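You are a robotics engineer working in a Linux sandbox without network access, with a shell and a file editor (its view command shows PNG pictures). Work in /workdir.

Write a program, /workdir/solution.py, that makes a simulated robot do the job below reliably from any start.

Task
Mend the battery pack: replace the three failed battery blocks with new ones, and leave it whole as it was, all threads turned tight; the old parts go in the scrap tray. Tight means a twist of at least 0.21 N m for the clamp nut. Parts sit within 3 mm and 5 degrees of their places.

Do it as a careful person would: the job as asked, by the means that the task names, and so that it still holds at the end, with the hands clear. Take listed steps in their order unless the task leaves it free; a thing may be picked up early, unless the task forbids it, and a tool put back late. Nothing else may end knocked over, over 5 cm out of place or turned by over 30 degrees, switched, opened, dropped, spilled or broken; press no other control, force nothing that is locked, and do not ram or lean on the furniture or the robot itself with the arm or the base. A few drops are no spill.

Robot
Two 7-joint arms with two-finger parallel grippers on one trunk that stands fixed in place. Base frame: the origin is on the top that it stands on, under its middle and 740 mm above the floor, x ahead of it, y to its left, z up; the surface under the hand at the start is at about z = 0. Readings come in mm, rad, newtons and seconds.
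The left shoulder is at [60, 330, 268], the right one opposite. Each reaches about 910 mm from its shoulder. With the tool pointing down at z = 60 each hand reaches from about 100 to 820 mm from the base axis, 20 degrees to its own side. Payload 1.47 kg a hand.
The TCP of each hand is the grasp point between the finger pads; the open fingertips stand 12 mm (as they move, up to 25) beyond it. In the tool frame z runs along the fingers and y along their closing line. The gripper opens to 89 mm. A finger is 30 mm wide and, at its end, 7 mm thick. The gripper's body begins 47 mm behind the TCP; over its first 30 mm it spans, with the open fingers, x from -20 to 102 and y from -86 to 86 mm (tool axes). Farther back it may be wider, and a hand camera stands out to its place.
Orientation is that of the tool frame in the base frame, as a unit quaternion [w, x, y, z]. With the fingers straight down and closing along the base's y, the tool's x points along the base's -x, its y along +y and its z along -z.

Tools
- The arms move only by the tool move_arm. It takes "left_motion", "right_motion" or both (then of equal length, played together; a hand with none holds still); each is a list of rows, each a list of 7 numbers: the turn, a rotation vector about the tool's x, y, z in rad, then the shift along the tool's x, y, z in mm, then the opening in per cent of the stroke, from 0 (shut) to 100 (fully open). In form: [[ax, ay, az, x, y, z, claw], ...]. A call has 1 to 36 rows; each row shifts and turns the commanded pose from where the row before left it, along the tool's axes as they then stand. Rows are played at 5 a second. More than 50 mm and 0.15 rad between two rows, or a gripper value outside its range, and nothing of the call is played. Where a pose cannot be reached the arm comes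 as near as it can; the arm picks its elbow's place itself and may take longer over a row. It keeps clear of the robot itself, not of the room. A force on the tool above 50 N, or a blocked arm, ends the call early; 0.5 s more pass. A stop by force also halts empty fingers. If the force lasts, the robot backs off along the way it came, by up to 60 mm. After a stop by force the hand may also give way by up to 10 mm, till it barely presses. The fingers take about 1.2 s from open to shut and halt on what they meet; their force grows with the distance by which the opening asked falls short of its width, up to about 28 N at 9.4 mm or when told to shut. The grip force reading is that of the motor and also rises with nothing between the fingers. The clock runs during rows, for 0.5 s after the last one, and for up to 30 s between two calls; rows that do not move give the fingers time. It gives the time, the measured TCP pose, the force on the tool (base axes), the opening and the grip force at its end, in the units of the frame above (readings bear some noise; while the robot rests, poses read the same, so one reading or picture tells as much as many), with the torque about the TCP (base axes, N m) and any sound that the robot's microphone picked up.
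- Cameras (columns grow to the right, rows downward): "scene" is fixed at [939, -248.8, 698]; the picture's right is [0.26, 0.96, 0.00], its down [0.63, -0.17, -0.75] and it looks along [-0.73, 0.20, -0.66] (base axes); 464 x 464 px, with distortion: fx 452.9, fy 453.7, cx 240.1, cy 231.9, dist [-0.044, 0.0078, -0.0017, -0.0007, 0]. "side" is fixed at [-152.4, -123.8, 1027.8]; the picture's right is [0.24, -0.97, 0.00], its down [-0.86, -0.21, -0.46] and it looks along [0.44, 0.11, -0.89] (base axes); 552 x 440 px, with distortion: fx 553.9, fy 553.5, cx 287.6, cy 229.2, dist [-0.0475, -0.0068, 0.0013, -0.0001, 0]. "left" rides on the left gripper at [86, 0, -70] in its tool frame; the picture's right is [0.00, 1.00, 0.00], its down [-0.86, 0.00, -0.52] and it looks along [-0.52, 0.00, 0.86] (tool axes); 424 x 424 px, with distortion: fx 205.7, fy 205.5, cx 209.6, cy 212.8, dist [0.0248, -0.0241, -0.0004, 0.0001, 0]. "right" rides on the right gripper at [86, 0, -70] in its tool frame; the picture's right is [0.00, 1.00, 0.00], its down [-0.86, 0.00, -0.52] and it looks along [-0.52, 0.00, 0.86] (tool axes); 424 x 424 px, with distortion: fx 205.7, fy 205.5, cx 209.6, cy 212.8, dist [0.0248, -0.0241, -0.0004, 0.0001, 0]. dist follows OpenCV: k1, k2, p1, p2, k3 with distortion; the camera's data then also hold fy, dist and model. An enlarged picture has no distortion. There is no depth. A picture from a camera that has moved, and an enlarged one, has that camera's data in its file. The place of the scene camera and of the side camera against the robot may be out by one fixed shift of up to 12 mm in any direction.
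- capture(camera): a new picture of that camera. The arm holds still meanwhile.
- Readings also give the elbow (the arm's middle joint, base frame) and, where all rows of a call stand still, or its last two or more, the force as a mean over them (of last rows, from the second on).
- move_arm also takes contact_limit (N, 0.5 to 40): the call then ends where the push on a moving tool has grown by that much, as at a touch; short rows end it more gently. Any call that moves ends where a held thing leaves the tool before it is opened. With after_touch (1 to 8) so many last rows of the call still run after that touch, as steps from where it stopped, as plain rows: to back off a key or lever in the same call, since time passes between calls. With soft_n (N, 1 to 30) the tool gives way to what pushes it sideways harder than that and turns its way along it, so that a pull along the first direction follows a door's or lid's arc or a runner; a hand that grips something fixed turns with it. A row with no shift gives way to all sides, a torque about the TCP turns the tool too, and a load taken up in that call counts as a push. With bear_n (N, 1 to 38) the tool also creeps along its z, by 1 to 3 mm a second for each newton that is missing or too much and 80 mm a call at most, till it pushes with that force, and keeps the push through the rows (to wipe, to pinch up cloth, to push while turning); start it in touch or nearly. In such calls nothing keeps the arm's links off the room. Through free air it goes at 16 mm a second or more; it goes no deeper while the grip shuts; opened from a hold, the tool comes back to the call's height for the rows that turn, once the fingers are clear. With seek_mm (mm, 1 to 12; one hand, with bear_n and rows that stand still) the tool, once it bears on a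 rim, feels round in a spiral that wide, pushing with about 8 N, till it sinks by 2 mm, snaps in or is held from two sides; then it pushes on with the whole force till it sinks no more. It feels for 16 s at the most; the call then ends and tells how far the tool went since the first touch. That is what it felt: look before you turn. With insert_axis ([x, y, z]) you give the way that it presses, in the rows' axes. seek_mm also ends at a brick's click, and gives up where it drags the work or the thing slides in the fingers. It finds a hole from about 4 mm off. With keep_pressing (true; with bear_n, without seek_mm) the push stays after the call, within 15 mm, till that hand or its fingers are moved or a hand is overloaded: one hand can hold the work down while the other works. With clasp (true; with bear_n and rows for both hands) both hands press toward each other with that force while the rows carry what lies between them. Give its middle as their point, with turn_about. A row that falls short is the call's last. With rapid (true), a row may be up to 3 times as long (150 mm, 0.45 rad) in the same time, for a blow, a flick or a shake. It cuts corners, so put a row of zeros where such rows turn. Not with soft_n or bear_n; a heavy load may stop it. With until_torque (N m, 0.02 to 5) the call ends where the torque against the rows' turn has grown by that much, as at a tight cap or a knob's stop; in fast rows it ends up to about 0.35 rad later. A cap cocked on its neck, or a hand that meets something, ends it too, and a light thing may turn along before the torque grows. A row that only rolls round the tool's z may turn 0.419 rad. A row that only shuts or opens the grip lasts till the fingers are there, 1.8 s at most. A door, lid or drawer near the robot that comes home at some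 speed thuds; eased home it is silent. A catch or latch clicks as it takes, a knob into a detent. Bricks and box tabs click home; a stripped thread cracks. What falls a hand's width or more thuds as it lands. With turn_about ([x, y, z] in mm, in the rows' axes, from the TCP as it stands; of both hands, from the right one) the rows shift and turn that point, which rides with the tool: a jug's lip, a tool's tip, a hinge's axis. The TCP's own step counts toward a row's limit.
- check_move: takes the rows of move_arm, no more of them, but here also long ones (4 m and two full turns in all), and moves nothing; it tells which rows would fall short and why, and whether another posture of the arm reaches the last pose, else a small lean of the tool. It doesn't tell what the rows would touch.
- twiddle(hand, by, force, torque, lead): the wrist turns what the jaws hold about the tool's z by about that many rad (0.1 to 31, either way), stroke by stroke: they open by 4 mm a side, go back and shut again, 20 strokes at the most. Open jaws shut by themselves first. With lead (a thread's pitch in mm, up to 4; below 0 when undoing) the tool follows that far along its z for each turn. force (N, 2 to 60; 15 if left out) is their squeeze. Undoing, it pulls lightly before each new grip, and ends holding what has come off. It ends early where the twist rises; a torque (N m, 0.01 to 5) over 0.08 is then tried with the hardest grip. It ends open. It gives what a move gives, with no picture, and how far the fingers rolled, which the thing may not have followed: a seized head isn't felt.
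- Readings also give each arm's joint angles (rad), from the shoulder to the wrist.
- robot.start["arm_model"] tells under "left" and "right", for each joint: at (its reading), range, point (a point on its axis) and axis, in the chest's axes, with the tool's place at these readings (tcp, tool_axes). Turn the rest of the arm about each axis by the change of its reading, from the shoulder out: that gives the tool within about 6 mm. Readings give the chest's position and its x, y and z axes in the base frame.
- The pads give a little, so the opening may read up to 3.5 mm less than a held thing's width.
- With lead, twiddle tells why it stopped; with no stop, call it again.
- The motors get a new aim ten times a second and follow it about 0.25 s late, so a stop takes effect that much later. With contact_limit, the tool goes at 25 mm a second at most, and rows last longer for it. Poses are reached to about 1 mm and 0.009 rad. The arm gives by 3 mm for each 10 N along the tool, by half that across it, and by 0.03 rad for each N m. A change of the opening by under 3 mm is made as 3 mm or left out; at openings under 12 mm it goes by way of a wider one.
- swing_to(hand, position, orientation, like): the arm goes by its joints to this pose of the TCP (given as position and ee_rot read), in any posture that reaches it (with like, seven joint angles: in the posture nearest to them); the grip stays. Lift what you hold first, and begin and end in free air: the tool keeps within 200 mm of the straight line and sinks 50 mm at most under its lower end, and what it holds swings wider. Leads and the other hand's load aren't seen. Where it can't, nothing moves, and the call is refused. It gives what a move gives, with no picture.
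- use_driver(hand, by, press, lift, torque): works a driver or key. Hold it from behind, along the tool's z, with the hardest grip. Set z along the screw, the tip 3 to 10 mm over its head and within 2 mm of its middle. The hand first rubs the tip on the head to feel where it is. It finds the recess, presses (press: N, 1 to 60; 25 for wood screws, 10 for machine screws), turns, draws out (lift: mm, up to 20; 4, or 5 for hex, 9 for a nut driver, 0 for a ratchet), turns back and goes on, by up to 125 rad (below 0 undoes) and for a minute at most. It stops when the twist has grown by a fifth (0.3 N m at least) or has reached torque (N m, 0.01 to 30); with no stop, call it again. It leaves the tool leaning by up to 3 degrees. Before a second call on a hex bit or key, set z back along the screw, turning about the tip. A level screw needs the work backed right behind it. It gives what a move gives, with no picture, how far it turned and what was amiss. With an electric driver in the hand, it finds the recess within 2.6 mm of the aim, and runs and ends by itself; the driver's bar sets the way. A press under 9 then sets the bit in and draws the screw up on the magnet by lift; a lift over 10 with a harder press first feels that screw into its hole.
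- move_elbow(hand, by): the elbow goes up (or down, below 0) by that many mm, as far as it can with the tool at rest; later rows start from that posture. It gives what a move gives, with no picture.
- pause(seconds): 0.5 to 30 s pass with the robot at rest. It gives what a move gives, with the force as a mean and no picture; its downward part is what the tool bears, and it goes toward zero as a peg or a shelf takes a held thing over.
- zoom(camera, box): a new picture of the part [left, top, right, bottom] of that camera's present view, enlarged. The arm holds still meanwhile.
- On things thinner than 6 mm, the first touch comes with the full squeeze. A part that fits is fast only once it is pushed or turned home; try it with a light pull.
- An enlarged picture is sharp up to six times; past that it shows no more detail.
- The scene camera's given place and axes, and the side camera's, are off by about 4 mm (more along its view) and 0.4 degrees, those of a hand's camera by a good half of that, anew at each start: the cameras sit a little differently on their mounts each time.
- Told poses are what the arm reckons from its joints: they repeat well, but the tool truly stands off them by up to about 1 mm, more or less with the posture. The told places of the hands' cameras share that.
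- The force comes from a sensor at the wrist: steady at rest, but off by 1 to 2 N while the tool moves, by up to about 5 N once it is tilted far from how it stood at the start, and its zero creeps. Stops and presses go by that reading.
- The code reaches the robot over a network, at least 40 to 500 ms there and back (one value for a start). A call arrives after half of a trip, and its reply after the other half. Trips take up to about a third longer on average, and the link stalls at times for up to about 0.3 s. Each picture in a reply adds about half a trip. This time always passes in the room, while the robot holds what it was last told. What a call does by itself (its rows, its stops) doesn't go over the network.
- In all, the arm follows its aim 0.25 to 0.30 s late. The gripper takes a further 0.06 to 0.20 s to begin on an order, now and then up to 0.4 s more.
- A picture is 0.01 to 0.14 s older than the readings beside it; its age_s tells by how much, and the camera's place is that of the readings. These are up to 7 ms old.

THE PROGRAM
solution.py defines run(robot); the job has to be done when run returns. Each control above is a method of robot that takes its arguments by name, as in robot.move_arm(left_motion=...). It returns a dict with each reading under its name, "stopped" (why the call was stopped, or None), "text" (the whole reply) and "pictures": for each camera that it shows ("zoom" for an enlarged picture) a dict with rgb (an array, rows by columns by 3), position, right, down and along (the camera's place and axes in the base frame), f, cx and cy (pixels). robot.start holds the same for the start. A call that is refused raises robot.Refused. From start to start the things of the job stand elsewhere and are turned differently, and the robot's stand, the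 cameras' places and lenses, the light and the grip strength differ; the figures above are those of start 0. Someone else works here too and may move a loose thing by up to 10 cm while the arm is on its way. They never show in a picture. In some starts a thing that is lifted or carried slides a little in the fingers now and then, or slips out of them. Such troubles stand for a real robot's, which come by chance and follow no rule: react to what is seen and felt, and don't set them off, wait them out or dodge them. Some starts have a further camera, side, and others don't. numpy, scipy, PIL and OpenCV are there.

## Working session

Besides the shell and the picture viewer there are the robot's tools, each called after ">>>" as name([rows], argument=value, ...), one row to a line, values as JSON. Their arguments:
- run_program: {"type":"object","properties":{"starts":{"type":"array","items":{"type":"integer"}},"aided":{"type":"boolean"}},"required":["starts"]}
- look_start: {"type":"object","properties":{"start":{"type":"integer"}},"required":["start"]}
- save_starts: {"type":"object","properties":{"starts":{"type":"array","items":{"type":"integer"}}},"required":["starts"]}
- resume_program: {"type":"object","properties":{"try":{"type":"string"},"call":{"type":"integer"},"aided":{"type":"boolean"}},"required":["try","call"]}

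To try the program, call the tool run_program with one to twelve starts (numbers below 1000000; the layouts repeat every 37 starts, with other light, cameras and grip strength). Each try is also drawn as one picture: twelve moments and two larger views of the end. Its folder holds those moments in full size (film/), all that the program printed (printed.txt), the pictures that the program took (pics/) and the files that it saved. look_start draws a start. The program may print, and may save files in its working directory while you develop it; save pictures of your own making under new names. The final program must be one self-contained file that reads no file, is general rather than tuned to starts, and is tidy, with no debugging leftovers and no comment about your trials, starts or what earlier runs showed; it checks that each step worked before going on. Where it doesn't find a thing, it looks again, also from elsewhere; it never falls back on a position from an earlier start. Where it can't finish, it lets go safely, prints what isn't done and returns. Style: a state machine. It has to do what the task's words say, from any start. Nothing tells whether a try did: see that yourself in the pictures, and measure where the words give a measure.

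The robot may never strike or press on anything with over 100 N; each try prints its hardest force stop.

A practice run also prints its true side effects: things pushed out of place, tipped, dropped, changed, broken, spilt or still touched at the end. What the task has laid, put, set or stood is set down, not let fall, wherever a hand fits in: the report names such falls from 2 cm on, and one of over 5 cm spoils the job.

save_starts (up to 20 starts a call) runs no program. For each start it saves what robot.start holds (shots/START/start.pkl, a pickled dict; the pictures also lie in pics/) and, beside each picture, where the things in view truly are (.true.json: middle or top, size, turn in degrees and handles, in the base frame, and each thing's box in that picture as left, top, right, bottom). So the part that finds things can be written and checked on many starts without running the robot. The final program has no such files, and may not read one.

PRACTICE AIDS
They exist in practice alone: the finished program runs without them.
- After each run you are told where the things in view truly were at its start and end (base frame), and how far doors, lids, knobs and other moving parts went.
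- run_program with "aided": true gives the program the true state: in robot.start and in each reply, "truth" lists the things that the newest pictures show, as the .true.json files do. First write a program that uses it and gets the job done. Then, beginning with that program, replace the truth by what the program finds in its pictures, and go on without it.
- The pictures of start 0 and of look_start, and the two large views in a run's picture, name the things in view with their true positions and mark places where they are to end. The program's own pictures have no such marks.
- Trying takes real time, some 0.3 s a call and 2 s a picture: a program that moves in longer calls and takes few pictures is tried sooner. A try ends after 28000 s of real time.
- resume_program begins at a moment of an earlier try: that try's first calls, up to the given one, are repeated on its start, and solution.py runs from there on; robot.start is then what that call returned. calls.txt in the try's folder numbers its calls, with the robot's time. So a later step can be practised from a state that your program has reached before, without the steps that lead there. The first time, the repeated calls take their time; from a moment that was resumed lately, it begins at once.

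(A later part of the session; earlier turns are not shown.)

>>> run_program(starts=[152,156,158,160,161,162,163,164,165,166,167,185], aided=true)

```text
start 152: the program ran to its end; ended at 1928 s after 1052 calls; force stops 0; side effects: none; picture: runs/041_start152/film.png
truly, at the start (base frame, mm): battery block middle [375.0, 395.0, 33.0], turned 133.0 degrees; battery block middle [365.0, 3.0, 39.0], turned -90.0 degrees; battery block middle [246.0, 299.0, 33.0], turned -96.0 degrees; battery block middle [365.0, -81.0, 39.0], turned -90.0 degrees; battery block middle [365.0, -123.0, 39.0], turned -90.0 degrees; battery block middle [327.0, 202.0, 33.0], turned 150.0 degrees; clamp bar middle [365.0, -60.0, 80.0], turned -90.0 degrees; red bus bar middle [403.0, -60.0, 84.0], turned -90.0 degrees; black bus bar middle [327.0, -60.0, 84.0], turned -90.0 degrees; clamp nut middle [365.0, 80.0, 91.0], turned -90.0 degrees; clamp nut middle [365.0, -200.0, 91.0], turned -90.0 degrees; failed battery block middle [365.0, 45.0, 39.0], turned -90.0 degrees; failed battery block middle [365.0, -39.0, 39.0], turned -90.0 degrees; failed battery block middle [365.0, -165.0, 39.0], turned -90.0 degrees; scrap tray top [345.0, -390.0, 4.0], turned -90.0 degrees; leaflet middle [620.0, 18.0, 133.0], turned -85.0 degrees
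truly, at the end (base frame, mm): battery block middle [365.0, 45.0, 39.0], turned -90.0 degrees; battery block middle [365.0, 3.0, 39.0], turned -90.0 degrees; battery block middle [365.0, -39.0, 39.0], turned -90.0 degrees; battery block middle [365.0, -81.0, 39.0], turned -90.0 degrees; battery block middle [365.0, -123.0, 39.0], turned -90.0 degrees; battery block middle [365.0, -165.0, 39.0], turned -90.0 degrees; clamp bar middle [364.0, -61.0, 80.0], turned -90.0 degrees; red bus bar middle [403.0, -60.0, 84.0], turned -90.0 degrees; black bus bar middle [327.0, -60.0, 84.0], turned -90.0 degrees; clamp nut middle [365.0, 80.0, 91.0], turned -57.0 degrees; clamp nut middle [365.0, -200.0, 91.0], turned 175.0 degrees; failed battery block middle [403.0, -461.0, 37.0], turned 90.0 degrees; failed battery block middle [256.0, -359.0, 37.0], turned -179.0 degrees; failed battery block middle [438.0, -357.0, 37.0], turned 180.0 degrees; scrap tray top [345.0, -390.0, 4.0], turned -90.0 degrees; scrap tray middle [345.0, -390.0, 20.0], turned -90.0 degrees
PUT_ASIDE: INJECTED drop of the red bus bar at [403.54 -59.7  154.45]
PUT_ASIDE: INJECTED drop of the black bus bar at [422.43 169.92 134.6 ]
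START_NUT: INJECTED drop of the clamp nut at [ 512.85 -266.89  151.5 ]
START_NUT: the fingers do not get round the clamp nut
CLEAR_AWAY: the fingers do not get round the clamp nut
CLEAR_AWAY: the fingers do not get round the clamp nut
CLEAR_AWAY: the fingers do not get round the clamp nut
The pack is mended.
clock 1928 calls 1052

start 156: the program ran to its end; ended at 1208 s after 647 calls; force stops 0; side effects: none; picture: runs/041_start156/film.png
truly, at the start (base frame, mm): battery block middle [344.0, 248.0, 33.0], turned 105.0 degrees; battery block middle [365.0, 3.0, 39.0], turned -90.0 degrees; battery block middle [452.0, 353.0, 33.0], turned -84.0 degrees; battery block middle [365.0, -81.0, 39.0], turned -90.0 degrees; battery block middle [365.0, -123.0, 39.0], turned -90.0 degrees; battery block middle [188.0, -4.0, 33.0], turned 28.0 degrees; clamp bar middle [365.0, -60.0, 80.0], turned -90.0 degrees; red bus bar middle [403.0, -60.0, 84.0], turned -90.0 degrees; black bus bar middle [327.0, -60.0, 84.0], turned -90.0 degrees; clamp nut middle [365.0, 80.0, 91.0], turned -90.0 degrees; clamp nut middle [365.0, -200.0, 91.0], turned -90.0 degrees; failed battery block middle [365.0, 45.0, 39.0], turned -90.0 degrees; failed battery block middle [365.0, -39.0, 39.0], turned -90.0 degrees; failed battery block middle [365.0, -165.0, 39.0], turned -90.0 degrees; scrap tray top [345.0, -390.0, 4.0], turned -90.0 degrees; battery cradle middle [365.0, -60.0, 43.0], turned -90.0 degrees
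truly, at the end (base frame, mm): battery block middle [365.0, 45.0, 39.0], turned -90.0 degrees; battery block middle [365.0, 3.0, 39.0], turned -90.0 degrees; battery block middle [366.0, -39.0, 39.0], turned -90.0 degrees; battery block middle [365.0, -81.0, 39.0], turned -90.0 degrees; battery block middle [365.0, -123.0, 39.0], turned -90.0 degrees; battery block middle [365.0, -165.0, 39.0], turned -90.0 degrees; clamp bar middle [364.0, -61.0, 80.0], turned -90.0 degrees; red bus bar middle [403.0, -60.0, 84.0], turned -90.0 degrees; black bus bar middle [327.0, -60.0, 84.0], turned -90.0 degrees; clamp nut middle [365.0, 80.0, 91.0], turned -160.0 degrees; clamp nut middle [365.0, -200.0, 91.0], turned -3.0 degrees; failed battery block middle [401.0, -460.0, 37.0], turned -90.0 degrees; failed battery block middle [256.0, -355.0, 37.0], turned 180.0 degrees; failed battery block middle [439.0, -357.0, 37.0], turned 180.0 degrees; scrap tray top [345.0, -390.0, 4.0], turned -90.0 degrees; scrap tray middle [345.0, -390.0, 20.0], turned -90.0 degrees
SCRAP_BLOCK: INJECTED drop of the failed block at [365.55 -38.8  174.7 ]
The pack is mended.
clock 1208 calls 647

start 158: the program ran to its end; ended at 1692 s after 882 calls; force stops 0; side effects: none; picture: runs/041_start158/film.png
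truly, at the start (base frame, mm): battery block middle [133.0, 215.0, 33.0], turned 156.0 degrees; battery block middle [365.0, 3.0, 39.0], turned -90.0 degrees; battery block middle [206.0, -62.0, 33.0], turned 153.0 degrees; battery block middle [365.0, -81.0, 39.0], turned -90.0 degrees; battery block middle [365.0, -123.0, 39.0], turned -90.0 degrees; battery block middle [360.0, 253.0, 33.0], turned -24.0 degrees; clamp bar middle [365.0, -60.0, 80.0], turned -90.0 degrees; red bus bar middle [403.0, -60.0, 84.0], turned -90.0 degrees; black bus bar middle [327.0, -60.0, 84.0], turned -90.0 degrees; clamp nut middle [365.0, 80.0, 91.0], turned -90.0 degrees; clamp nut middle [365.0, -200.0, 91.0], turned -90.0 degrees; failed battery block middle [365.0, 45.0, 39.0], turned -90.0 degrees; failed battery block middle [365.0, -39.0, 39.0], turned -90.0 degrees; failed battery block middle [365.0, -165.0, 39.0], turned -90.0 degrees; scrap tray top [345.0, -390.0, 4.0], turned -90.0 degrees; leaflet middle [538.0, 32.0, 133.0], turned -89.0 degrees
truly, at the end (base frame, mm): battery block middle [365.0, -165.0, 39.0], turned -90.0 degrees; battery block middle [365.0, 3.0, 39.0], turned -90.0 degrees; battery block middle [366.0, -39.0, 39.0], turned -90.0 degrees; battery block middle [365.0, -81.0, 39.0], turned -90.0 degrees; battery block middle [365.0, -123.0, 39.0], turned -90.0 degrees; battery block middle [365.0, 45.0, 39.0], turned -90.0 degrees; clamp bar middle [365.0, -60.0, 80.0], turned -90.0 degrees; red bus bar middle [403.0, -60.0, 84.0], turned -90.0 degrees; black bus bar middle [327.0, -60.0, 84.0], turned -90.0 degrees; clamp nut middle [365.0, 80.0, 91.0], turned 82.0 degrees; clamp nut middle [365.0, -200.0, 91.0], turned -156.0 degrees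; failed battery block middle [401.0, -460.0, 37.0], turned -90.0 degrees; failed battery block middle [256.0, -356.0, 37.0], turned 180.0 degrees; failed battery block middle [438.0, -358.0, 37.0], turned 180.0 degrees; scrap tray top [345.0, -391.0, 4.0], turned -90.0 degrees; scrap tray middle [345.0, -391.0, 20.0], turned -90.0 degrees
PUT_ASIDE: INJECTED drop of the red bus bar at [403.34 -59.81 164.63]
PUT_ASIDE: INJECTED drop of the black bus bar at [ 366.48 -124.74  134.48]
SCRAP_BLOCK: INJECTED drop of the failed block at [ 387.28 -274.3   177.52]
The pack is mended.
clock 1692 calls 882

start 160: the program ran to its end; ended at 1838 s after 1064 calls; force stops 0; side effects: bp failed was dropped, not set down; failed battery block was let fall 10 cm into its place; picture: runs/041_start160/film.png
truly, at the start (base frame, mm): battery block middle [195.0, 310.0, 33.0], turned -27.0 degrees; battery block middle [315.0, 103.0, 39.0], turned -90.0 degrees; battery block middle [86.0, 124.0, 33.0], turned -156.0 degrees; battery block middle [315.0, 19.0, 39.0], turned -90.0 degrees; battery block middle [315.0, -23.0, 39.0], turned -90.0 degrees; battery block middle [380.0, 272.0, 33.0], turned -78.0 degrees; clamp bar middle [315.0, 40.0, 80.0], turned -90.0 degrees; red bus bar middle [353.0, 40.0, 84.0], turned -90.0 degrees; black bus bar middle [277.0, 40.0, 84.0], turned -90.0 degrees; clamp nut middle [315.0, 180.0, 91.0], turned -90.0 degrees; clamp nut middle [315.0, -100.0, 91.0], turned -90.0 degrees; failed battery block middle [315.0, 145.0, 39.0], turned -90.0 degrees; failed battery block middle [315.0, 61.0, 39.0], turned -90.0 degrees; failed battery block middle [315.0, -65.0, 39.0], turned -90.0 degrees; scrap tray top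 [295.0, -290.0, 4.0], turned -90.0 degrees; leaflet middle [587.0, 102.0, 133.0], turned -87.0 degrees
truly, at the end (base frame, mm): battery block middle [195.0, 310.0, 33.0], turned -27.0 degrees; battery block middle [314.0, 79.0, 39.0], turned -90.0 degrees; battery block middle [86.0, 124.0, 33.0], turned -156.0 degrees; battery block middle [314.0, -5.0, 39.0], turned -90.0 degrees; battery block middle [314.0, -47.0, 39.0], turned -90.0 degrees; battery block middle [380.0, 272.0, 33.0], turned -78.0 degrees; clamp bar middle [195.0, 9.0, 12.0], turned 90.0 degrees; red bus bar middle [231.0, 486.0, 12.0], turned -30.0 degrees; black bus bar middle [436.0, -5.0, 12.0], turned -90.0 degrees; clamp nut middle [446.0, 455.0, 15.0], turned -169.0 degrees; clamp nut middle [485.0, -189.0, 15.0], turned -130.0 degrees; failed battery block middle [314.0, 121.0, 39.0], turned -90.0 degrees; failed battery block middle [314.0, 37.0, 39.0], turned -90.0 degrees; failed battery block middle [313.0, -95.0, 51.0], turned -90.0 degrees; scrap tray top [295.0, -290.0, 4.0], turned -90.0 degrees; scrap tray middle [295.0, -290.0, 20.0], turned -90.0 degrees
PUT_ASIDE: INJECTED drop of the red bus bar at [380.41  25.52 134.52]
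CLEAR_AWAY: the left arm did not get there
CLEAR_AWAY: the left arm did not get there
CLEAR_AWAY: the left arm did not get there
CLEAR_AWAY: the left arm did not get there
SCRAP_BLOCK: INJECTED drop of the failed block at [326.98 -98.13 177.55]
SCRAP_BLOCK: INJECTED drop of the failed block on lifting
SCRAP_BLOCK: the fingers do not get round the failed block
SCRAP_BLOCK: the fingers do not get round the failed block
SCRAP_BLOCK: the fingers do not get round the failed block
SCRAP_BLOCK: the fingers do not get round the failed block
SCRAP_BLOCK: the fingers do not get round the failed block
SCRAP_BLOCK: the fingers do not get round the failed block
SCRAP_BLOCK: the fingers do not get round the failed block
SCRAP_BLOCK: the fingers do not get round the failed block
Not done: calibrate (left arm), calibrate (right arm), scrap block (failed block), scrap block (failed block), scrap block (failed block), fit block (new block), fit block (new block), fit block (new block), fit bar (red bus bar), fit bar (black bus bar), fit bar (clamp bar), start nut (clamp nut), start nut (clamp nut), tighten nut (clamp nut), tighten nut (clamp nut)
clock 1838 calls 1064

start 161: the program ran to its end; ended at 989 s after 836 calls; force stops 0; side effects: none; picture: runs/041_start161/film.png
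truly, at the start (base frame, mm): battery block middle [221.0, 169.0, 33.0], turned 5.0 degrees; battery block middle [365.0, 3.0, 39.0], turned -90.0 degrees; battery block middle [329.0, 225.0, 33.0], turned 164.0 degrees; battery block middle [365.0, -81.0, 39.0], turned -90.0 degrees; battery block middle [365.0, -123.0, 39.0], turned -90.0 degrees; battery block middle [412.0, 318.0, 33.0], turned 16.0 degrees; clamp bar middle [365.0, -60.0, 80.0], turned -90.0 degrees; red bus bar middle [403.0, -60.0, 84.0], turned -90.0 degrees; black bus bar middle [327.0, -60.0, 84.0], turned -90.0 degrees; clamp nut middle [365.0, 80.0, 91.0], turned -90.0 degrees; clamp nut middle [365.0, -200.0, 91.0], turned -90.0 degrees; failed battery block middle [365.0, 45.0, 39.0], turned -90.0 degrees; failed battery block middle [365.0, -39.0, 39.0], turned -90.0 degrees; failed battery block middle [365.0, -165.0, 39.0], turned -90.0 degrees; scrap tray top [345.0, -390.0, 4.0], turned -90.0 degrees; leaflet middle [584.0, -3.0, 133.0], turned -79.0 degrees
truly, at the end (base frame, mm): battery block middle [221.0, 169.0, 33.0], turned 5.0 degrees; battery block middle [365.0, 3.0, 39.0], turned -90.0 degrees; battery block middle [329.0, 225.0, 33.0], turned 164.0 degrees; battery block middle [365.0, -81.0, 39.0], turned -90.0 degrees; battery block middle [365.0, -123.0, 39.0], turned -90.0 degrees; battery block middle [412.0, 318.0, 33.0], turned 16.0 degrees; clamp bar middle [107.0, -210.0, 9.0], turned 105.0 degrees; red bus bar middle [403.0, -60.0, 84.0], turned -90.0 degrees; black bus bar middle [327.0, -60.0, 84.0], turned -90.0 degrees; clamp nut middle [390.0, 166.0, 15.0], turned 61.0 degrees; clamp nut middle [534.0, -309.0, 15.0], turned -86.0 degrees;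 failed battery block middle [365.0, 45.0, 39.0], turned -90.0 degrees; failed battery block middle [365.0, -39.0, 39.0], turned -90.0 degrees; failed battery block middle [365.0, -165.0, 39.0], turned -90.0 degrees; scrap tray top [345.0, -390.0, 4.0], turned -90.0 degrees; scrap tray middle [345.0, -390.0, 20.0], turned -90.0 degrees
PUT_ASIDE: INJECTED drop of the clamp bar at [245.   -80.56 162.9 ]
CLEAR_AWAY: no hand gets to the clamp bar
CLEAR_AWAY: no hand gets to the clamp bar
CLEAR_AWAY: no hand gets to the clamp bar
CLEAR_AWAY: no hand gets to the clamp bar
CLEAR_AWAY: no hand gets to the clamp bar
CLEAR_AWAY: no hand gets to the clamp bar
CLEAR_AWAY: no hand gets to the clamp bar
CLEAR_AWAY: no hand gets to the clamp bar
CLEAR_AWAY: no hand gets to the clamp bar
CLEAR_AWAY: no hand gets to the clamp bar
CLEAR_AWAY: no hand gets to the clamp bar
CLEAR_AWAY: no hand gets to the clamp bar
CLEAR_AWAY: no hand gets to the clamp bar
CLEAR_AWAY: no hand gets to the clamp bar
CLEAR_AWAY: no hand gets to the clamp bar
CLEAR_AWAY: no hand gets to the clamp bar
CLEAR_AWAY: no hand gets to the clamp bar
CLEAR_AWAY: no hand gets to the clamp bar
CLEAR_AWAY: no hand gets to the clamp bar
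CLEAR_AWAY: no hand gets to the clamp bar
CLEAR_AWAY: no hand gets to the clamp bar
CLEAR_AWAY: no hand gets to the clamp bar
CLEAR_AWAY: no hand gets to the clamp bar
CLEAR_AWAY: no hand gets to the clamp bar
CLEAR_AWAY: no hand gets to the clamp bar
Not done: lift bar (red bus bar), lift bar (black bus bar), scrap block (failed block), scrap block (failed block), scrap block (failed block), fit block (new block), fit block (new block), fit block (new block), fit bar (clamp bar), start nut (clamp nut), start nut (clamp nut), tighten nut (clamp nut), tighten nut (clamp nut)
clock 989 calls 836

start 162: the program ran to its end; ended at 1390 s after 716 calls; force stops 0; side effects: none; picture: runs/041_start162/film.png
truly, at the start (base frame, mm): battery block middle [356.0, 336.0, 33.0], turned 40.0 degrees; battery block middle [365.0, 53.0, 39.0], turned -90.0 degrees; battery block middle [478.0, 286.0, 33.0], turned -4.0 degrees; battery block middle [365.0, -31.0, 39.0], turned -90.0 degrees; battery block middle [365.0, -73.0, 39.0], turned -90.0 degrees; battery block middle [224.0, 260.0, 33.0], turned -143.0 degrees; clamp bar middle [365.0, -10.0, 80.0], turned -90.0 degrees; red bus bar middle [403.0, -10.0, 84.0], turned -90.0 degrees; black bus bar middle [327.0, -10.0, 84.0], turned -90.0 degrees; clamp nut middle [365.0, 130.0, 91.0], turned -90.0 degrees; clamp nut middle [365.0, -150.0, 91.0], turned -90.0 degrees; failed battery block middle [365.0, 95.0, 39.0], turned -90.0 degrees; failed battery block middle [365.0, 11.0, 39.0], turned -90.0 degrees; failed battery block middle [365.0, -115.0, 39.0], turned -90.0 degrees; scrap tray top [345.0, -340.0, 4.0], turned -90.0 degrees; leaflet middle [630.0, 55.0, 133.0], turned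 -88.0 degrees
truly, at the end (base frame, mm): battery block middle [365.0, 96.0, 39.0], turned -90.0 degrees; battery block middle [365.0, 53.0, 39.0], turned -90.0 degrees; battery block middle [365.0, -115.0, 39.0], turned -90.0 degrees; battery block middle [365.0, -31.0, 39.0], turned -90.0 degrees; battery block middle [365.0, -73.0, 39.0], turned -90.0 degrees; battery block middle [364.0, 10.0, 39.0], turned -90.0 degrees; clamp bar middle [364.0, -11.0, 80.0], turned -90.0 degrees; red bus bar middle [403.0, -10.0, 84.0], turned -90.0 degrees; black bus bar middle [327.0, -10.0, 84.0], turned -90.0 degrees; clamp nut middle [365.0, 130.0, 91.0], turned 82.0 degrees; clamp nut middle [365.0, -150.0, 91.0], turned -173.0 degrees; failed battery block middle [399.0, -410.0, 37.0], turned 90.0 degrees; failed battery block middle [255.0, -305.0, 37.0], turned 180.0 degrees; failed battery block middle [435.0, -306.0, 37.0], turned 180.0 degrees; scrap tray top [345.0, -340.0, 4.0], turned -90.0 degrees; scrap tray middle [345.0, -340.0, 20.0], turned -90.0 degrees
SCRAP_BLOCK: INJECTED drop of the failed block on lifting
START_NUT: INJECTED drop of the clamp nut at [ 530.29 -234.63  152.6 ]
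The pack is mended.
clock 1390 calls 716

start 163: the program ran to its end; ended at 1106 s after 667 calls; force stops 0; side effects: none; picture: runs/041_start163/film.png
truly, at the start (base frame, mm): battery block middle [406.0, 282.0, 33.0], turned -166.0 degrees; battery block middle [365.0, 103.0, 39.0], turned -90.0 degrees; battery block middle [273.0, 297.0, 33.0], turned -78.0 degrees; battery block middle [365.0, 19.0, 39.0], turned -90.0 degrees; battery block middle [365.0, -23.0, 39.0], turned -90.0 degrees; battery block middle [223.0, 432.0, 33.0], turned -52.0 degrees; clamp bar middle [365.0, 40.0, 80.0], turned -90.0 degrees; red bus bar middle [403.0, 40.0, 84.0], turned -90.0 degrees; black bus bar middle [327.0, 40.0, 84.0], turned -90.0 degrees; clamp nut middle [365.0, 180.0, 91.0], turned -90.0 degrees; clamp nut middle [365.0, -100.0, 91.0], turned -90.0 degrees; failed battery block middle [365.0, 145.0, 39.0], turned -90.0 degrees; failed battery block middle [365.0, 61.0, 39.0], turned -90.0 degrees; failed battery block middle [365.0, -65.0, 39.0], turned -90.0 degrees; scrap tray top [345.0, -290.0, 4.0], turned -90.0 degrees; scrap tray middle [345.0, -290.0, 20.0], turned -90.0 degrees
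truly, at the end (base frame, mm): battery block middle [365.0, -65.0, 39.0], turned -90.0 degrees; battery block middle [364.0, 104.0, 39.0], turned -90.0 degrees; battery block middle [365.0, 61.0, 39.0], turned -90.0 degrees; battery block middle [365.0, 19.0, 39.0], turned -90.0 degrees; battery block middle [365.0, -23.0, 39.0], turned -90.0 degrees; battery block middle [364.0, 145.0, 39.0], turned -90.0 degrees; clamp bar middle [364.0, 39.0, 80.0], turned -90.0 degrees; red bus bar middle [403.0, 40.0, 84.0], turned -90.0 degrees; black bus bar middle [327.0, 40.0, 84.0], turned -90.0 degrees; clamp nut middle [364.0, 180.0, 91.0], turned -111.0 degrees; clamp nut middle [365.0, -100.0, 91.0], turned -136.0 degrees; failed battery block middle [256.0, -325.0, 37.0], turned -180.0 degrees; failed battery block middle [291.0, -220.0, 37.0], turned -90.0 degrees; failed battery block middle [434.0, -257.0, 37.0], turned -180.0 degrees; scrap tray top [345.0, -290.0, 4.0], turned -90.0 degrees; scrap tray middle [345.0, -290.0, 20.0], turned -90.0 degrees
PUT_ASIDE: INJECTED drop of the clamp bar at [301.96  21.66 169.07]
The pack is mended.
clock 1106 calls 667

start 164: the program ran to its end; ended at 1398 s after 757 calls; force stops 0; side effects: none; picture: runs/041_start164/film.png
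truly, at the start (base frame, mm): battery block middle [200.0, 12.0, 33.0], turned -85.0 degrees; battery block middle [365.0, 103.0, 39.0], turned -90.0 degrees; battery block middle [335.0, 298.0, 33.0], turned -133.0 degrees; battery block middle [365.0, 19.0, 39.0], turned -90.0 degrees; battery block middle [365.0, -23.0, 39.0], turned -90.0 degrees; battery block middle [383.0, 503.0, 33.0], turned -168.0 degrees; clamp bar middle [365.0, 40.0, 80.0], turned -90.0 degrees; red bus bar middle [403.0, 40.0, 84.0], turned -90.0 degrees; black bus bar middle [327.0, 40.0, 84.0], turned -90.0 degrees; clamp nut middle [365.0, 180.0, 91.0], turned -90.0 degrees; clamp nut middle [365.0, -100.0, 91.0], turned -90.0 degrees; failed battery block middle [365.0, 145.0, 39.0], turned -90.0 degrees; failed battery block middle [365.0, 61.0, 39.0], turned -90.0 degrees; failed battery block middle [365.0, -65.0, 39.0], turned -90.0 degrees; scrap tray top [345.0, -290.0, 4.0], turned -90.0 degrees; scrap tray middle [345.0, -290.0, 20.0], turned -90.0 degrees
truly, at the end (base frame, mm): battery block middle [365.0, -64.0, 39.0], turned -90.0 degrees; battery block middle [365.0, 103.0, 39.0], turned -90.0 degrees; battery block middle [365.0, 62.0, 39.0], turned -90.0 degrees; battery block middle [365.0, 19.0, 39.0], turned -90.0 degrees; battery block middle [365.0, -23.0, 39.0], turned -90.0 degrees; battery block middle [365.0, 145.0, 39.0], turned -90.0 degrees; clamp bar middle [364.0, 40.0, 80.0], turned -90.0 degrees; red bus bar middle [403.0, 40.0, 84.0], turned -90.0 degrees; black bus bar middle [327.0, 40.0, 84.0], turned -90.0 degrees; clamp nut middle [365.0, 180.0, 91.0], turned 50.0 degrees; clamp nut middle [365.0, -100.0, 91.0], turned 177.0 degrees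; failed battery block middle [256.0, -322.0, 37.0], turned 179.0 degrees; failed battery block middle [290.0, -219.0, 37.0], turned -90.0 degrees; failed battery block middle [435.0, -253.0, 37.0], turned -180.0 degrees; scrap tray top [345.0, -290.0, 4.0], turned -90.0 degrees; scrap tray middle [345.0, -290.0, 20.0], turned -90.0 degrees
FIT_BLOCK: INJECTED drop of the new block on lifting
FIT_BLOCK: INJECTED drop of the new block on lifting
The pack is mended.
clock 1397 calls 757

start 165: the program ran to its end; ended at 2024 s after 1073 calls; force stops 0; side effects: bp failed was dropped, not set down; failed battery block was let fall 13 cm into its place; picture: runs/041_start165/film.png
truly, at the start (base frame, mm): battery block middle [116.0, 60.0, 33.0], turned 158.0 degrees; battery block middle [315.0, 103.0, 39.0], turned -90.0 degrees; battery block middle [405.0, 273.0, 33.0], turned 40.0 degrees; battery block middle [315.0, 19.0, 39.0], turned -90.0 degrees; battery block middle [315.0, -23.0, 39.0], turned -90.0 degrees; battery block middle [445.0, 385.0, 33.0], turned 70.0 degrees; clamp bar middle [315.0, 40.0, 80.0], turned -90.0 degrees; red bus bar middle [353.0, 40.0, 84.0], turned -90.0 degrees; black bus bar middle [277.0, 40.0, 84.0], turned -90.0 degrees; clamp nut middle [315.0, 180.0, 91.0], turned -90.0 degrees; clamp nut middle [315.0, -100.0, 91.0], turned -90.0 degrees; failed battery block middle [315.0, 145.0, 39.0], turned -90.0 degrees; failed battery block middle [315.0, 61.0, 39.0], turned -90.0 degrees; failed battery block middle [315.0, -65.0, 39.0], turned -90.0 degrees; scrap tray top [295.0, -290.0, 4.0], turned -90.0 degrees; leaflet middle [582.0, -54.0, 133.0], turned -94.0 degrees
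truly, at the end (base frame, mm): battery block middle [116.0, 60.0, 33.0], turned 158.0 degrees; battery block middle [315.0, 103.0, 39.0], turned -90.0 degrees; battery block middle [405.0, 273.0, 33.0], turned 40.0 degrees; battery block middle [315.0, 19.0, 39.0], turned -90.0 degrees; battery block middle [315.0, -23.0, 39.0], turned -90.0 degrees; battery block middle [445.0, 385.0, 33.0], turned 70.0 degrees; clamp bar middle [196.0, 1.0, 12.0], turned -90.0 degrees; red bus bar middle [435.0, -5.0, 12.0], turned -90.0 degrees; black bus bar middle [390.0, 486.0, 12.0], turned -15.0 degrees; clamp nut middle [310.0, 261.0, 15.0], turned 135.0 degrees; clamp nut middle [490.0, -356.0, 15.0], turned 120.0 degrees; failed battery block middle [315.0, 145.0, 39.0], turned -90.0 degrees; failed battery block middle [315.0, 61.0, 39.0], turned -90.0 degrees; failed battery block middle [337.0, -157.0, 13.0], turned 169.0 degrees; scrap tray top [295.0, -299.0, 4.0], turned -92.0 degrees; scrap tray middle [295.0, -299.0, 20.0], turned -92.0 degrees
SCRAP_BLOCK: INJECTED drop of the failed block at [ 351.36 -163.    175.3 ]
SEARCH: the failed block is nowhere to be seen
SEARCH: the failed block is nowhere to be seen
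SEARCH: the failed block is nowhere to be seen
SEARCH: the failed block is nowhere to be seen
SEARCH: the failed block is nowhere to be seen
SEARCH: the failed block is nowhere to be seen
SEARCH: the failed block is nowhere to be seen
SEARCH: the failed block is nowhere to be seen
SEARCH: the failed block is nowhere to be seen
SEARCH: the failed block is nowhere to be seen
SEARCH: the failed block is nowhere to be seen
SEARCH: the failed block is nowhere to be seen
SEARCH: the failed block is nowhere to be seen
SEARCH: the failed block is nowhere to be seen
SEARCH: the failed block is nowhere to be seen
SEARCH: the failed block is nowhere to be seen
SEARCH: the failed block is nowhere to be seen
SEARCH: the failed block is nowhere to be seen
SEARCH: the failed block is nowhere to be seen
SEARCH: the failed block is nowhere to be seen
SEARCH: the failed block is nowhere to be seen
SEARCH: the failed block is nowhere to be seen
SEARCH: the failed block is nowhere to be seen
SEARCH: the failed block is nowhere to be seen
SEARCH: the failed block is nowhere to be seen
Not done: calibrate (left arm), calibrate (right arm), scrap block (failed block), scrap block (failed block), scrap block (failed block), fit block (new block), fit block (new block), fit block (new block), fit bar (red bus bar), fit bar (black bus bar), fit bar (clamp bar), start nut (clamp nut), start nut (clamp nut), tighten nut (clamp nut), tighten nut (clamp nut)
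clock 2024 calls 1073

start 166: the program ran to its end; ended at 2342 s after 1234 calls; force stops 0; side effects: none; picture: runs/041_start166/film.png
truly, at the start (base frame, mm): battery block middle [255.0, 217.0, 33.0], turned 130.0 degrees; battery block middle [315.0, -47.0, 39.0], turned -90.0 degrees; battery block middle [367.0, 154.0, 33.0], turned -145.0 degrees; battery block middle [315.0, -131.0, 39.0], turned -90.0 degrees; battery block middle [315.0, -173.0, 39.0], turned -90.0 degrees; battery block middle [478.0, 292.0, 33.0], turned 130.0 degrees; clamp bar middle [315.0, -110.0, 80.0], turned -90.0 degrees; red bus bar middle [353.0, -110.0, 84.0], turned -90.0 degrees; black bus bar middle [277.0, -110.0, 84.0], turned -90.0 degrees; clamp nut middle [315.0, 30.0, 91.0], turned -90.0 degrees; clamp nut middle [315.0, -250.0, 91.0], turned -90.0 degrees; failed battery block middle [315.0, -5.0, 39.0], turned -90.0 degrees; failed battery block middle [315.0, -89.0, 39.0], turned -90.0 degrees; failed battery block middle [315.0, -215.0, 39.0], turned -90.0 degrees; scrap tray top [295.0, -440.0, 4.0], turned -90.0 degrees; leaflet middle [542.0, -198.0, 133.0], turned -94.0 degrees
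truly, at the end (base frame, mm): battery block middle [314.0, -216.0, 39.0], turned -90.0 degrees; battery block middle [315.0, -47.0, 39.0], turned -90.0 degrees; battery block middle [315.0, -89.0, 39.0], turned -90.0 degrees; battery block middle [315.0, -131.0, 39.0], turned -90.0 degrees; battery block middle [315.0, -173.0, 39.0], turned -90.0 degrees; battery block middle [315.0, -5.0, 39.0], turned -90.0 degrees; clamp bar middle [314.0, -110.0, 80.0], turned -90.0 degrees; red bus bar middle [353.0, -110.0, 84.0], turned -90.0 degrees; black bus bar middle [277.0, -110.0, 84.0], turned -90.0 degrees; clamp nut middle [315.0, 30.0, 91.0], turned -33.0 degrees; clamp nut middle [314.0, -250.0, 91.0], turned 134.0 degrees; failed battery block middle [347.0, -507.0, 37.0], turned -90.0 degrees; failed battery block middle [203.0, -407.0, 37.0], turned 180.0 degrees; failed battery block middle [381.0, -403.0, 37.0], turned 180.0 degrees; scrap tray top [290.0, -437.0, 4.0], turned -90.0 degrees; scrap tray middle [290.0, -437.0, 20.0], turned -90.0 degrees
PUT_ASIDE: INJECTED drop of the clamp nut at [ 447.32 -448.58  246.22]
CLEAR_AWAY: the fingers do not get round the clamp nut
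CLEAR_AWAY: the fingers do not get round the clamp nut
CLEAR_AWAY: the fingers do not get round the clamp nut
CLEAR_AWAY: the fingers do not get round the clamp nut
CLEAR_AWAY: the fingers do not get round the clamp nut
CLEAR_AWAY: the fingers do not get round the clamp nut
PUT_ASIDE: INJECTED drop of the red bus bar at [ 282.98 -108.75  154.52]
PUT_ASIDE: INJECTED drop of the black bus bar at [469.67 103.03 194.58]
SCRAP_BLOCK: the right arm did not get there
SCRAP_BLOCK: the right arm did not get there
The pack is mended.
clock 2341 calls 1234

start 167: the program ran to its end; ended at 1418 s after 878 calls; force stops 0; side effects: none; picture: runs/041_start167/film.png
truly, at the start (base frame, mm): battery block middle [468.0, 202.0, 33.0], turned 128.0 degrees; battery block middle [365.0, 53.0, 39.0], turned -90.0 degrees; battery block middle [130.0, 220.0, 33.0], turned -7.0 degrees; battery block middle [365.0, -31.0, 39.0], turned -90.0 degrees; battery block middle [365.0, -73.0, 39.0], turned -90.0 degrees; battery block middle [448.0, 353.0, 33.0], turned -31.0 degrees; clamp bar middle [365.0, -10.0, 80.0], turned -90.0 degrees; red bus bar middle [403.0, -10.0, 84.0], turned -90.0 degrees; black bus bar middle [327.0, -10.0, 84.0], turned -90.0 degrees; clamp nut middle [365.0, 130.0, 91.0], turned -90.0 degrees; clamp nut middle [365.0, -150.0, 91.0], turned -90.0 degrees; failed battery block middle [365.0, 95.0, 39.0], turned -90.0 degrees; failed battery block middle [365.0, 11.0, 39.0], turned -90.0 degrees; failed battery block middle [365.0, -115.0, 39.0], turned -90.0 degrees; scrap tray top [345.0, -340.0, 4.0], turned -90.0 degrees; leaflet middle [643.0, -44.0, 133.0], turned -90.0 degrees
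truly, at the end (base frame, mm): battery block middle [364.0, 95.0, 39.0], turned -90.0 degrees; battery block middle [365.0, 53.0, 39.0], turned -90.0 degrees; battery block middle [365.0, -115.0, 39.0], turned -90.0 degrees; battery block middle [365.0, -31.0, 39.0], turned -90.0 degrees; battery block middle [365.0, -73.0, 39.0], turned -90.0 degrees; battery block middle [364.0, 12.0, 39.0], turned -90.0 degrees; clamp bar middle [364.0, -10.0, 80.0], turned -90.0 degrees; red bus bar middle [403.0, -10.0, 84.0], turned -90.0 degrees; black bus bar middle [327.0, -10.0, 84.0], turned -90.0 degrees; clamp nut middle [365.0, 130.0, 91.0], turned -20.0 degrees; clamp nut middle [365.0, -150.0, 91.0], turned -174.0 degrees; failed battery block middle [256.0, -374.0, 37.0], turned -180.0 degrees; failed battery block middle [291.0, -269.0, 37.0], turned -90.0 degrees; failed battery block middle [434.0, -305.0, 37.0], turned 180.0 degrees; scrap tray top [345.0, -340.0, 4.0], turned -90.0 degrees; scrap tray middle [345.0, -340.0, 20.0], turned -90.0 degrees
PUT_ASIDE: INJECTED drop of the clamp nut at [366.78 160.1  152.02]
FIT_BAR: INJECTED drop of the black bus bar at [290.44  -3.62 134.3 ]
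The pack is mended.
clock 1418 calls 878

start 185: the program ran to its end; ended at 2343 s after 1097 calls; force stops 0; side effects: bp failed was dropped, not set down; failed battery block was let fall 9 cm into its place; picture: runs/041_start185/film.png
truly, at the start (base frame, mm): battery block middle [201.0, 297.0, 33.0], turned -143.0 degrees; battery block middle [315.0, 53.0, 39.0], turned -90.0 degrees; battery block middle [116.0, 73.0, 33.0], turned 34.0 degrees; battery block middle [315.0, -31.0, 39.0], turned -90.0 degrees; battery block middle [315.0, -73.0, 39.0], turned -90.0 degrees; battery block middle [374.0, 286.0, 33.0], turned -106.0 degrees; clamp bar middle [315.0, -10.0, 80.0], turned -90.0 degrees; red bus bar middle [353.0, -10.0, 84.0], turned -90.0 degrees; black bus bar middle [277.0, -10.0, 84.0], turned -90.0 degrees; clamp nut middle [315.0, 130.0, 91.0], turned -90.0 degrees; clamp nut middle [315.0, -150.0, 91.0], turned -90.0 degrees; failed battery block middle [315.0, 95.0, 39.0], turned -90.0 degrees; failed battery block middle [315.0, 11.0, 39.0], turned -90.0 degrees; failed battery block middle [315.0, -115.0, 39.0], turned -90.0 degrees; scrap tray top [295.0, -340.0, 4.0], turned -90.0 degrees; leaflet middle [556.0, -5.0, 133.0], turned -88.0 degrees
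truly, at the end (base frame, mm): battery block middle [201.0, 297.0, 33.0], turned -143.0 degrees; battery block middle [315.0, 53.0, 39.0], turned -90.0 degrees; battery block middle [116.0, 73.0, 33.0], turned 34.0 degrees; battery block middle [315.0, -31.0, 39.0], turned -90.0 degrees; battery block middle [315.0, -73.0, 39.0], turned -89.0 degrees; battery block middle [374.0, 286.0, 33.0], turned -106.0 degrees; clamp bar middle [395.0, 390.0, 12.0], turned -30.0 degrees; red bus bar middle [431.0, -494.0, 12.0], turned -180.0 degrees; black bus bar middle [195.0, -4.0, 12.0], turned -90.0 degrees; clamp nut middle [376.0, 205.0, 15.0], turned -60.0 degrees; clamp nut middle [485.0, -304.0, 15.0], turned 128.0 degrees; failed battery block middle [350.0, -123.0, 53.0], turned 88.0 degrees; failed battery block middle [240.0, -270.0, 37.0], turned -90.0 degrees; failed battery block middle [385.0, -302.0, 37.0], turned -178.0 degrees; scrap tray top [295.0, -340.0, 4.0], turned -90.0 degrees; scrap tray middle [295.0, -340.0, 20.0], turned -90.0 degrees
SCRAP_BLOCK: INJECTED drop of the failed block at [328.32 -99.41 177.53]
SEARCH: the failed block is nowhere to be seen
SEARCH: the failed block is nowhere to be seen
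SEARCH: the failed block is nowhere to be seen
SEARCH: the failed block is nowhere to be seen
SEARCH: the failed block is nowhere to be seen
SEARCH: the failed block is nowhere to be seen
SEARCH: the failed block is nowhere to be seen
SEARCH: the failed block is nowhere to be seen
SEARCH: the failed block is nowhere to be seen
SEARCH: the failed block is nowhere to be seen
SEARCH: the failed block is nowhere to be seen
SEARCH: the failed block is nowhere to be seen
SEARCH: the failed block is nowhere to be seen
SEARCH: the failed block is nowhere to be seen
SEARCH: the failed block is nowhere to be seen
SEARCH: the failed block is nowhere to be seen
SEARCH: the failed block is nowhere to be seen
SEARCH: the failed block is nowhere to be seen
SEARCH: the failed block is nowhere to be seen
SEARCH: the failed block is nowhere to be seen
SEARCH: the failed block is nowhere to be seen
SEARCH: the failed block is nowhere to be seen
SEARCH: the failed block is nowhere to be seen
SEARCH: the failed block is nowhere to be seen
SEARCH: the failed block is nowhere to be seen
Not done: scrap block (failed block), fit block (new block), fit block (new block), fit block (new block), fit bar (red bus bar), fit bar (black bus bar), fit bar (clamp bar), start nut (clamp nut), start nut (clamp nut), tighten nut (clamp nut), tighten nut (clamp nut)
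clock 2343 calls 1097
```

```bash
cd /workdir && for r in 165 185; do echo "## $r"; grep -n "LIKE search/seek" runs/041_start$r/log.txt | sed -n '1,16p' | cut -c1-200; done
```

```text
## 165
234:   LIKE search/seek v[37, 38, 39, 40] FAILED_BLOCK at[ 336.67 -155.16   15.23] tilt90 match0.58 gain0.53 err[-0.33  1.84  2.23] dyaw12.8 tilt90
235:   LIKE search/seek v[37, 38, 39, 40] FAILED_BLOCK at[ 337.12 -154.92   15.12] tilt90 match0.58 gain0.53 err[0.12 2.08 2.12] dyaw9.5 tilt90
236:   LIKE search/seek v[37, 38, 39, 40] FAILED_BLOCK at[ 336.53 -155.29   13.84] tilt88 match0.58 gain0.54 err[-0.47  1.71  0.84] dyaw-79.9 tilt90
249:   LIKE search/seek v[41, 42, 43, 44] FAILED_BLOCK at[ 336.91 -155.32   12.71] tilt91 match0.41 gain0.36 err[-0.09  1.68 -0.29] dyaw-76.3 tilt90
259:   LIKE search/seek v[45, 46, 47, 48] FAILED_BLOCK at[ 336.43 -154.77   16.15] tilt97 match0.50 gain0.44 err[-0.57  2.23  3.15] dyaw-84.5 tilt90
260:   LIKE search/seek v[45, 46, 47, 48] FAILED_BLOCK at[ 336.88 -155.12   13.4 ] tilt90 match0.51 gain0.46 err[-0.12  1.88  0.4 ] dyaw18.8 tilt90
261:   LIKE search/seek v[45, 46, 47, 48] FAILED_BLOCK at[ 337.03 -155.51   15.7 ] tilt90 match0.51 gain0.45 err[0.03 1.49 2.7 ] dyaw17.8 tilt90
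267:   LIKE search/seek v[45, 46, 47, 48, 49, 50] FAILED_BLOCK at[ 336.28 -155.51   12.46] tilt88 match0.52 gain0.47 err[-0.72  1.49 -0.54] dyaw-77.5 tilt90
272:   LIKE search/seek v[45, 46, 47, 48, 49, 50, 51, 52] FAILED_BLOCK at[ 336.81 -155.71   12.45] tilt89 match0.52 gain0.46 err[-0.19  1.29 -0.55] dyaw-69.0 tilt90
275:   LIKE search/seek v[45, 46, 47, 48, 49, 50, 51, 52, 53, 54] FAILED_BLOCK at[ 336.71 -155.56   12.35] tilt90 match0.54 gain0.49 err[-0.29  1.44 -0.65] dyaw16.0 tilt90
289:   LIKE search/seek v[55, 56, 57, 58] FAILED_BLOCK at[ 336.71 -154.87   12.57] tilt91 match0.41 gain0.37 err[-0.29  2.13 -0.43] dyaw-81.8 tilt90
299:   LIKE search/seek v[59, 60, 61, 62] FAILED_BLOCK at[ 337.5  -155.24   16.2 ] tilt94 match0.48 gain0.43 err[0.5  1.76 3.2 ] dyaw70.7 tilt90
300:   LIKE search/seek v[59, 60, 61, 62] FAILED_BLOCK at[ 337.23 -154.73   16.1 ] tilt94 match0.48 gain0.43 err[0.23 2.27 3.1 ] dyaw-41.9 tilt90
301:   LIKE search/seek v[59, 60, 61, 62] FAILED_BLOCK at[ 337.13 -155.35   12.99] tilt90 match0.48 gain0.45 err[ 0.13  1.65 -0.01] dyaw-62.9 tilt90
305:   LIKE search/seek v[59, 60, 61, 62, 63, 64] FAILED_BLOCK at[ 336.91 -155.4    13.2 ] tilt89 match0.50 gain0.45 err[-0.09  1.6   0.2 ] dyaw-45.6 tilt90
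308:   LIKE search/seek v[59, 60, 61, 62, 63, 64, 65, 66] FAILED_BLOCK at[ 336.59 -155.69   13.84] tilt89 match0.49 gain0.43 err[-0.41  1.31  0.84] dyaw83.3 tilt90
## 185
255:   LIKE search/seek v[43, 44, 45, 46] FAILED_BLOCK at[ 237.4  -272.18   29.26] tilt1 match0.55 gain-0.24 err[-2.6  -2.18 -7.74] dyaw0.2 tilt0
256:   LIKE search/seek v[43, 44, 45, 46] FAILED_BLOCK at[ 353.82 -119.48   37.04] tilt169 match0.33 gain0.06 err[  3.82   3.52 -15.96] dyaw-0.2 tilt163
257:   LIKE search/seek v[43, 44, 45, 46] FAILED_BLOCK at[ 354.56 -108.72   34.08] tilt166 match0.50 gain0.04 err[  4.56  14.28 -18.92] dyaw-19.6 tilt163
262:   LIKE search/seek v[43, 44, 45, 46, 47, 48] FAILED_BLOCK at[100.79 337.3   50.27] tilt151 match0.00 gain0.00 err[-249.21  460.3    -2.73] dyaw-88.0 tilt163
266:   LIKE search/seek v[43, 44, 45, 46, 47, 48, 49, 50] FAILED_BLOCK at[ 350.9  -128.16   43.64] tilt164 match0.39 gain0.08 err[ 0.9  -5.16 -9.36] dyaw9.5 tilt163
269:   LIKE search/seek v[43, 44, 45, 46, 47, 48, 49, 50, 51, 52] FAILED_BLOCK at[ 350.44 -121.57   41.88] tilt165 match0.40 gain0.08 err[  0.44   1.43 -11.12] dyaw0.8 tilt163
272:   LIKE search/seek v[43, 44, 45, 46, 47, 48, 49, 50, 51, 52, 53, 54] FAILED_BLOCK at[ 350.43 -121.9    42.99] tilt164 match0.40 gain0.09 err[  0.43   1.1  -10.01] dyaw0.7 tilt163
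283:   LIKE search/seek v[55, 56, 57, 58] FAILED_BLOCK at[ 235.89 -272.03   29.82] tilt0 match0.64 gain-0.18 err[-4.11 -2.03 -7.18] dyaw0.4 tilt0
284:   LIKE search/seek v[55, 56, 57, 58] FAILED_BLOCK at[ 354.12 -118.94   36.5 ] tilt171 match0.31 gain0.06 err[  4.12   4.06 -16.5 ] dyaw3.5 tilt163
285:   LIKE search/seek v[55, 56, 57, 58] FAILED_BLOCK at[ 356.08 -107.71   34.79] tilt168 match0.51 gain0.04 err[  6.08  15.29 -18.21] dyaw-19.2 tilt163
290:   LIKE search/seek v[55, 56, 57, 58, 59, 60] FAILED_BLOCK at[ 64.77 302.34  84.48] tilt102 match0.00 gain0.00 err[-285.23  425.34   31.48] dyaw40.3 tilt163
293:   LIKE search/seek v[55, 56, 57, 58, 59, 60, 61, 62] FAILED_BLOCK at[ 350.44 -121.98   42.17] tilt165 match0.33 gain0.08 err[  0.44   1.02 -10.83] dyaw2.1 tilt163
296:   LIKE search/seek v[55, 56, 57, 58, 59, 60, 61, 62, 63, 64] FAILED_BLOCK at[ 350.72 -120.77   42.23] tilt165 match0.38 gain0.07 err[  0.72   2.23 -10.77] dyaw-0.7 tilt163
299:   LIKE search/seek v[55, 56, 57, 58, 59, 60, 61, 62, 63, 64, 65, 66] FAILED_BLOCK at[ 351.89 -121.98   43.24] tilt163 match0.36 gain0.07 err[ 1.89  1.02 -9.76] dyaw1.3 tilt163
311:   LIKE search/seek v[67, 68, 69, 70] FAILED_BLOCK at[ 236.06 -272.3    29.53] tilt1 match0.57 gain-0.23 err[-3.94 -2.3  -7.47] dyaw0.3 tilt0
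312:   LIKE search/seek v[67, 68, 69, 70] FAILED_BLOCK at[ 351.53 -120.45   38.21] tilt168 match0.29 gain0.05 err[  1.53   2.55 -14.79] dyaw-1.1 tilt163
```

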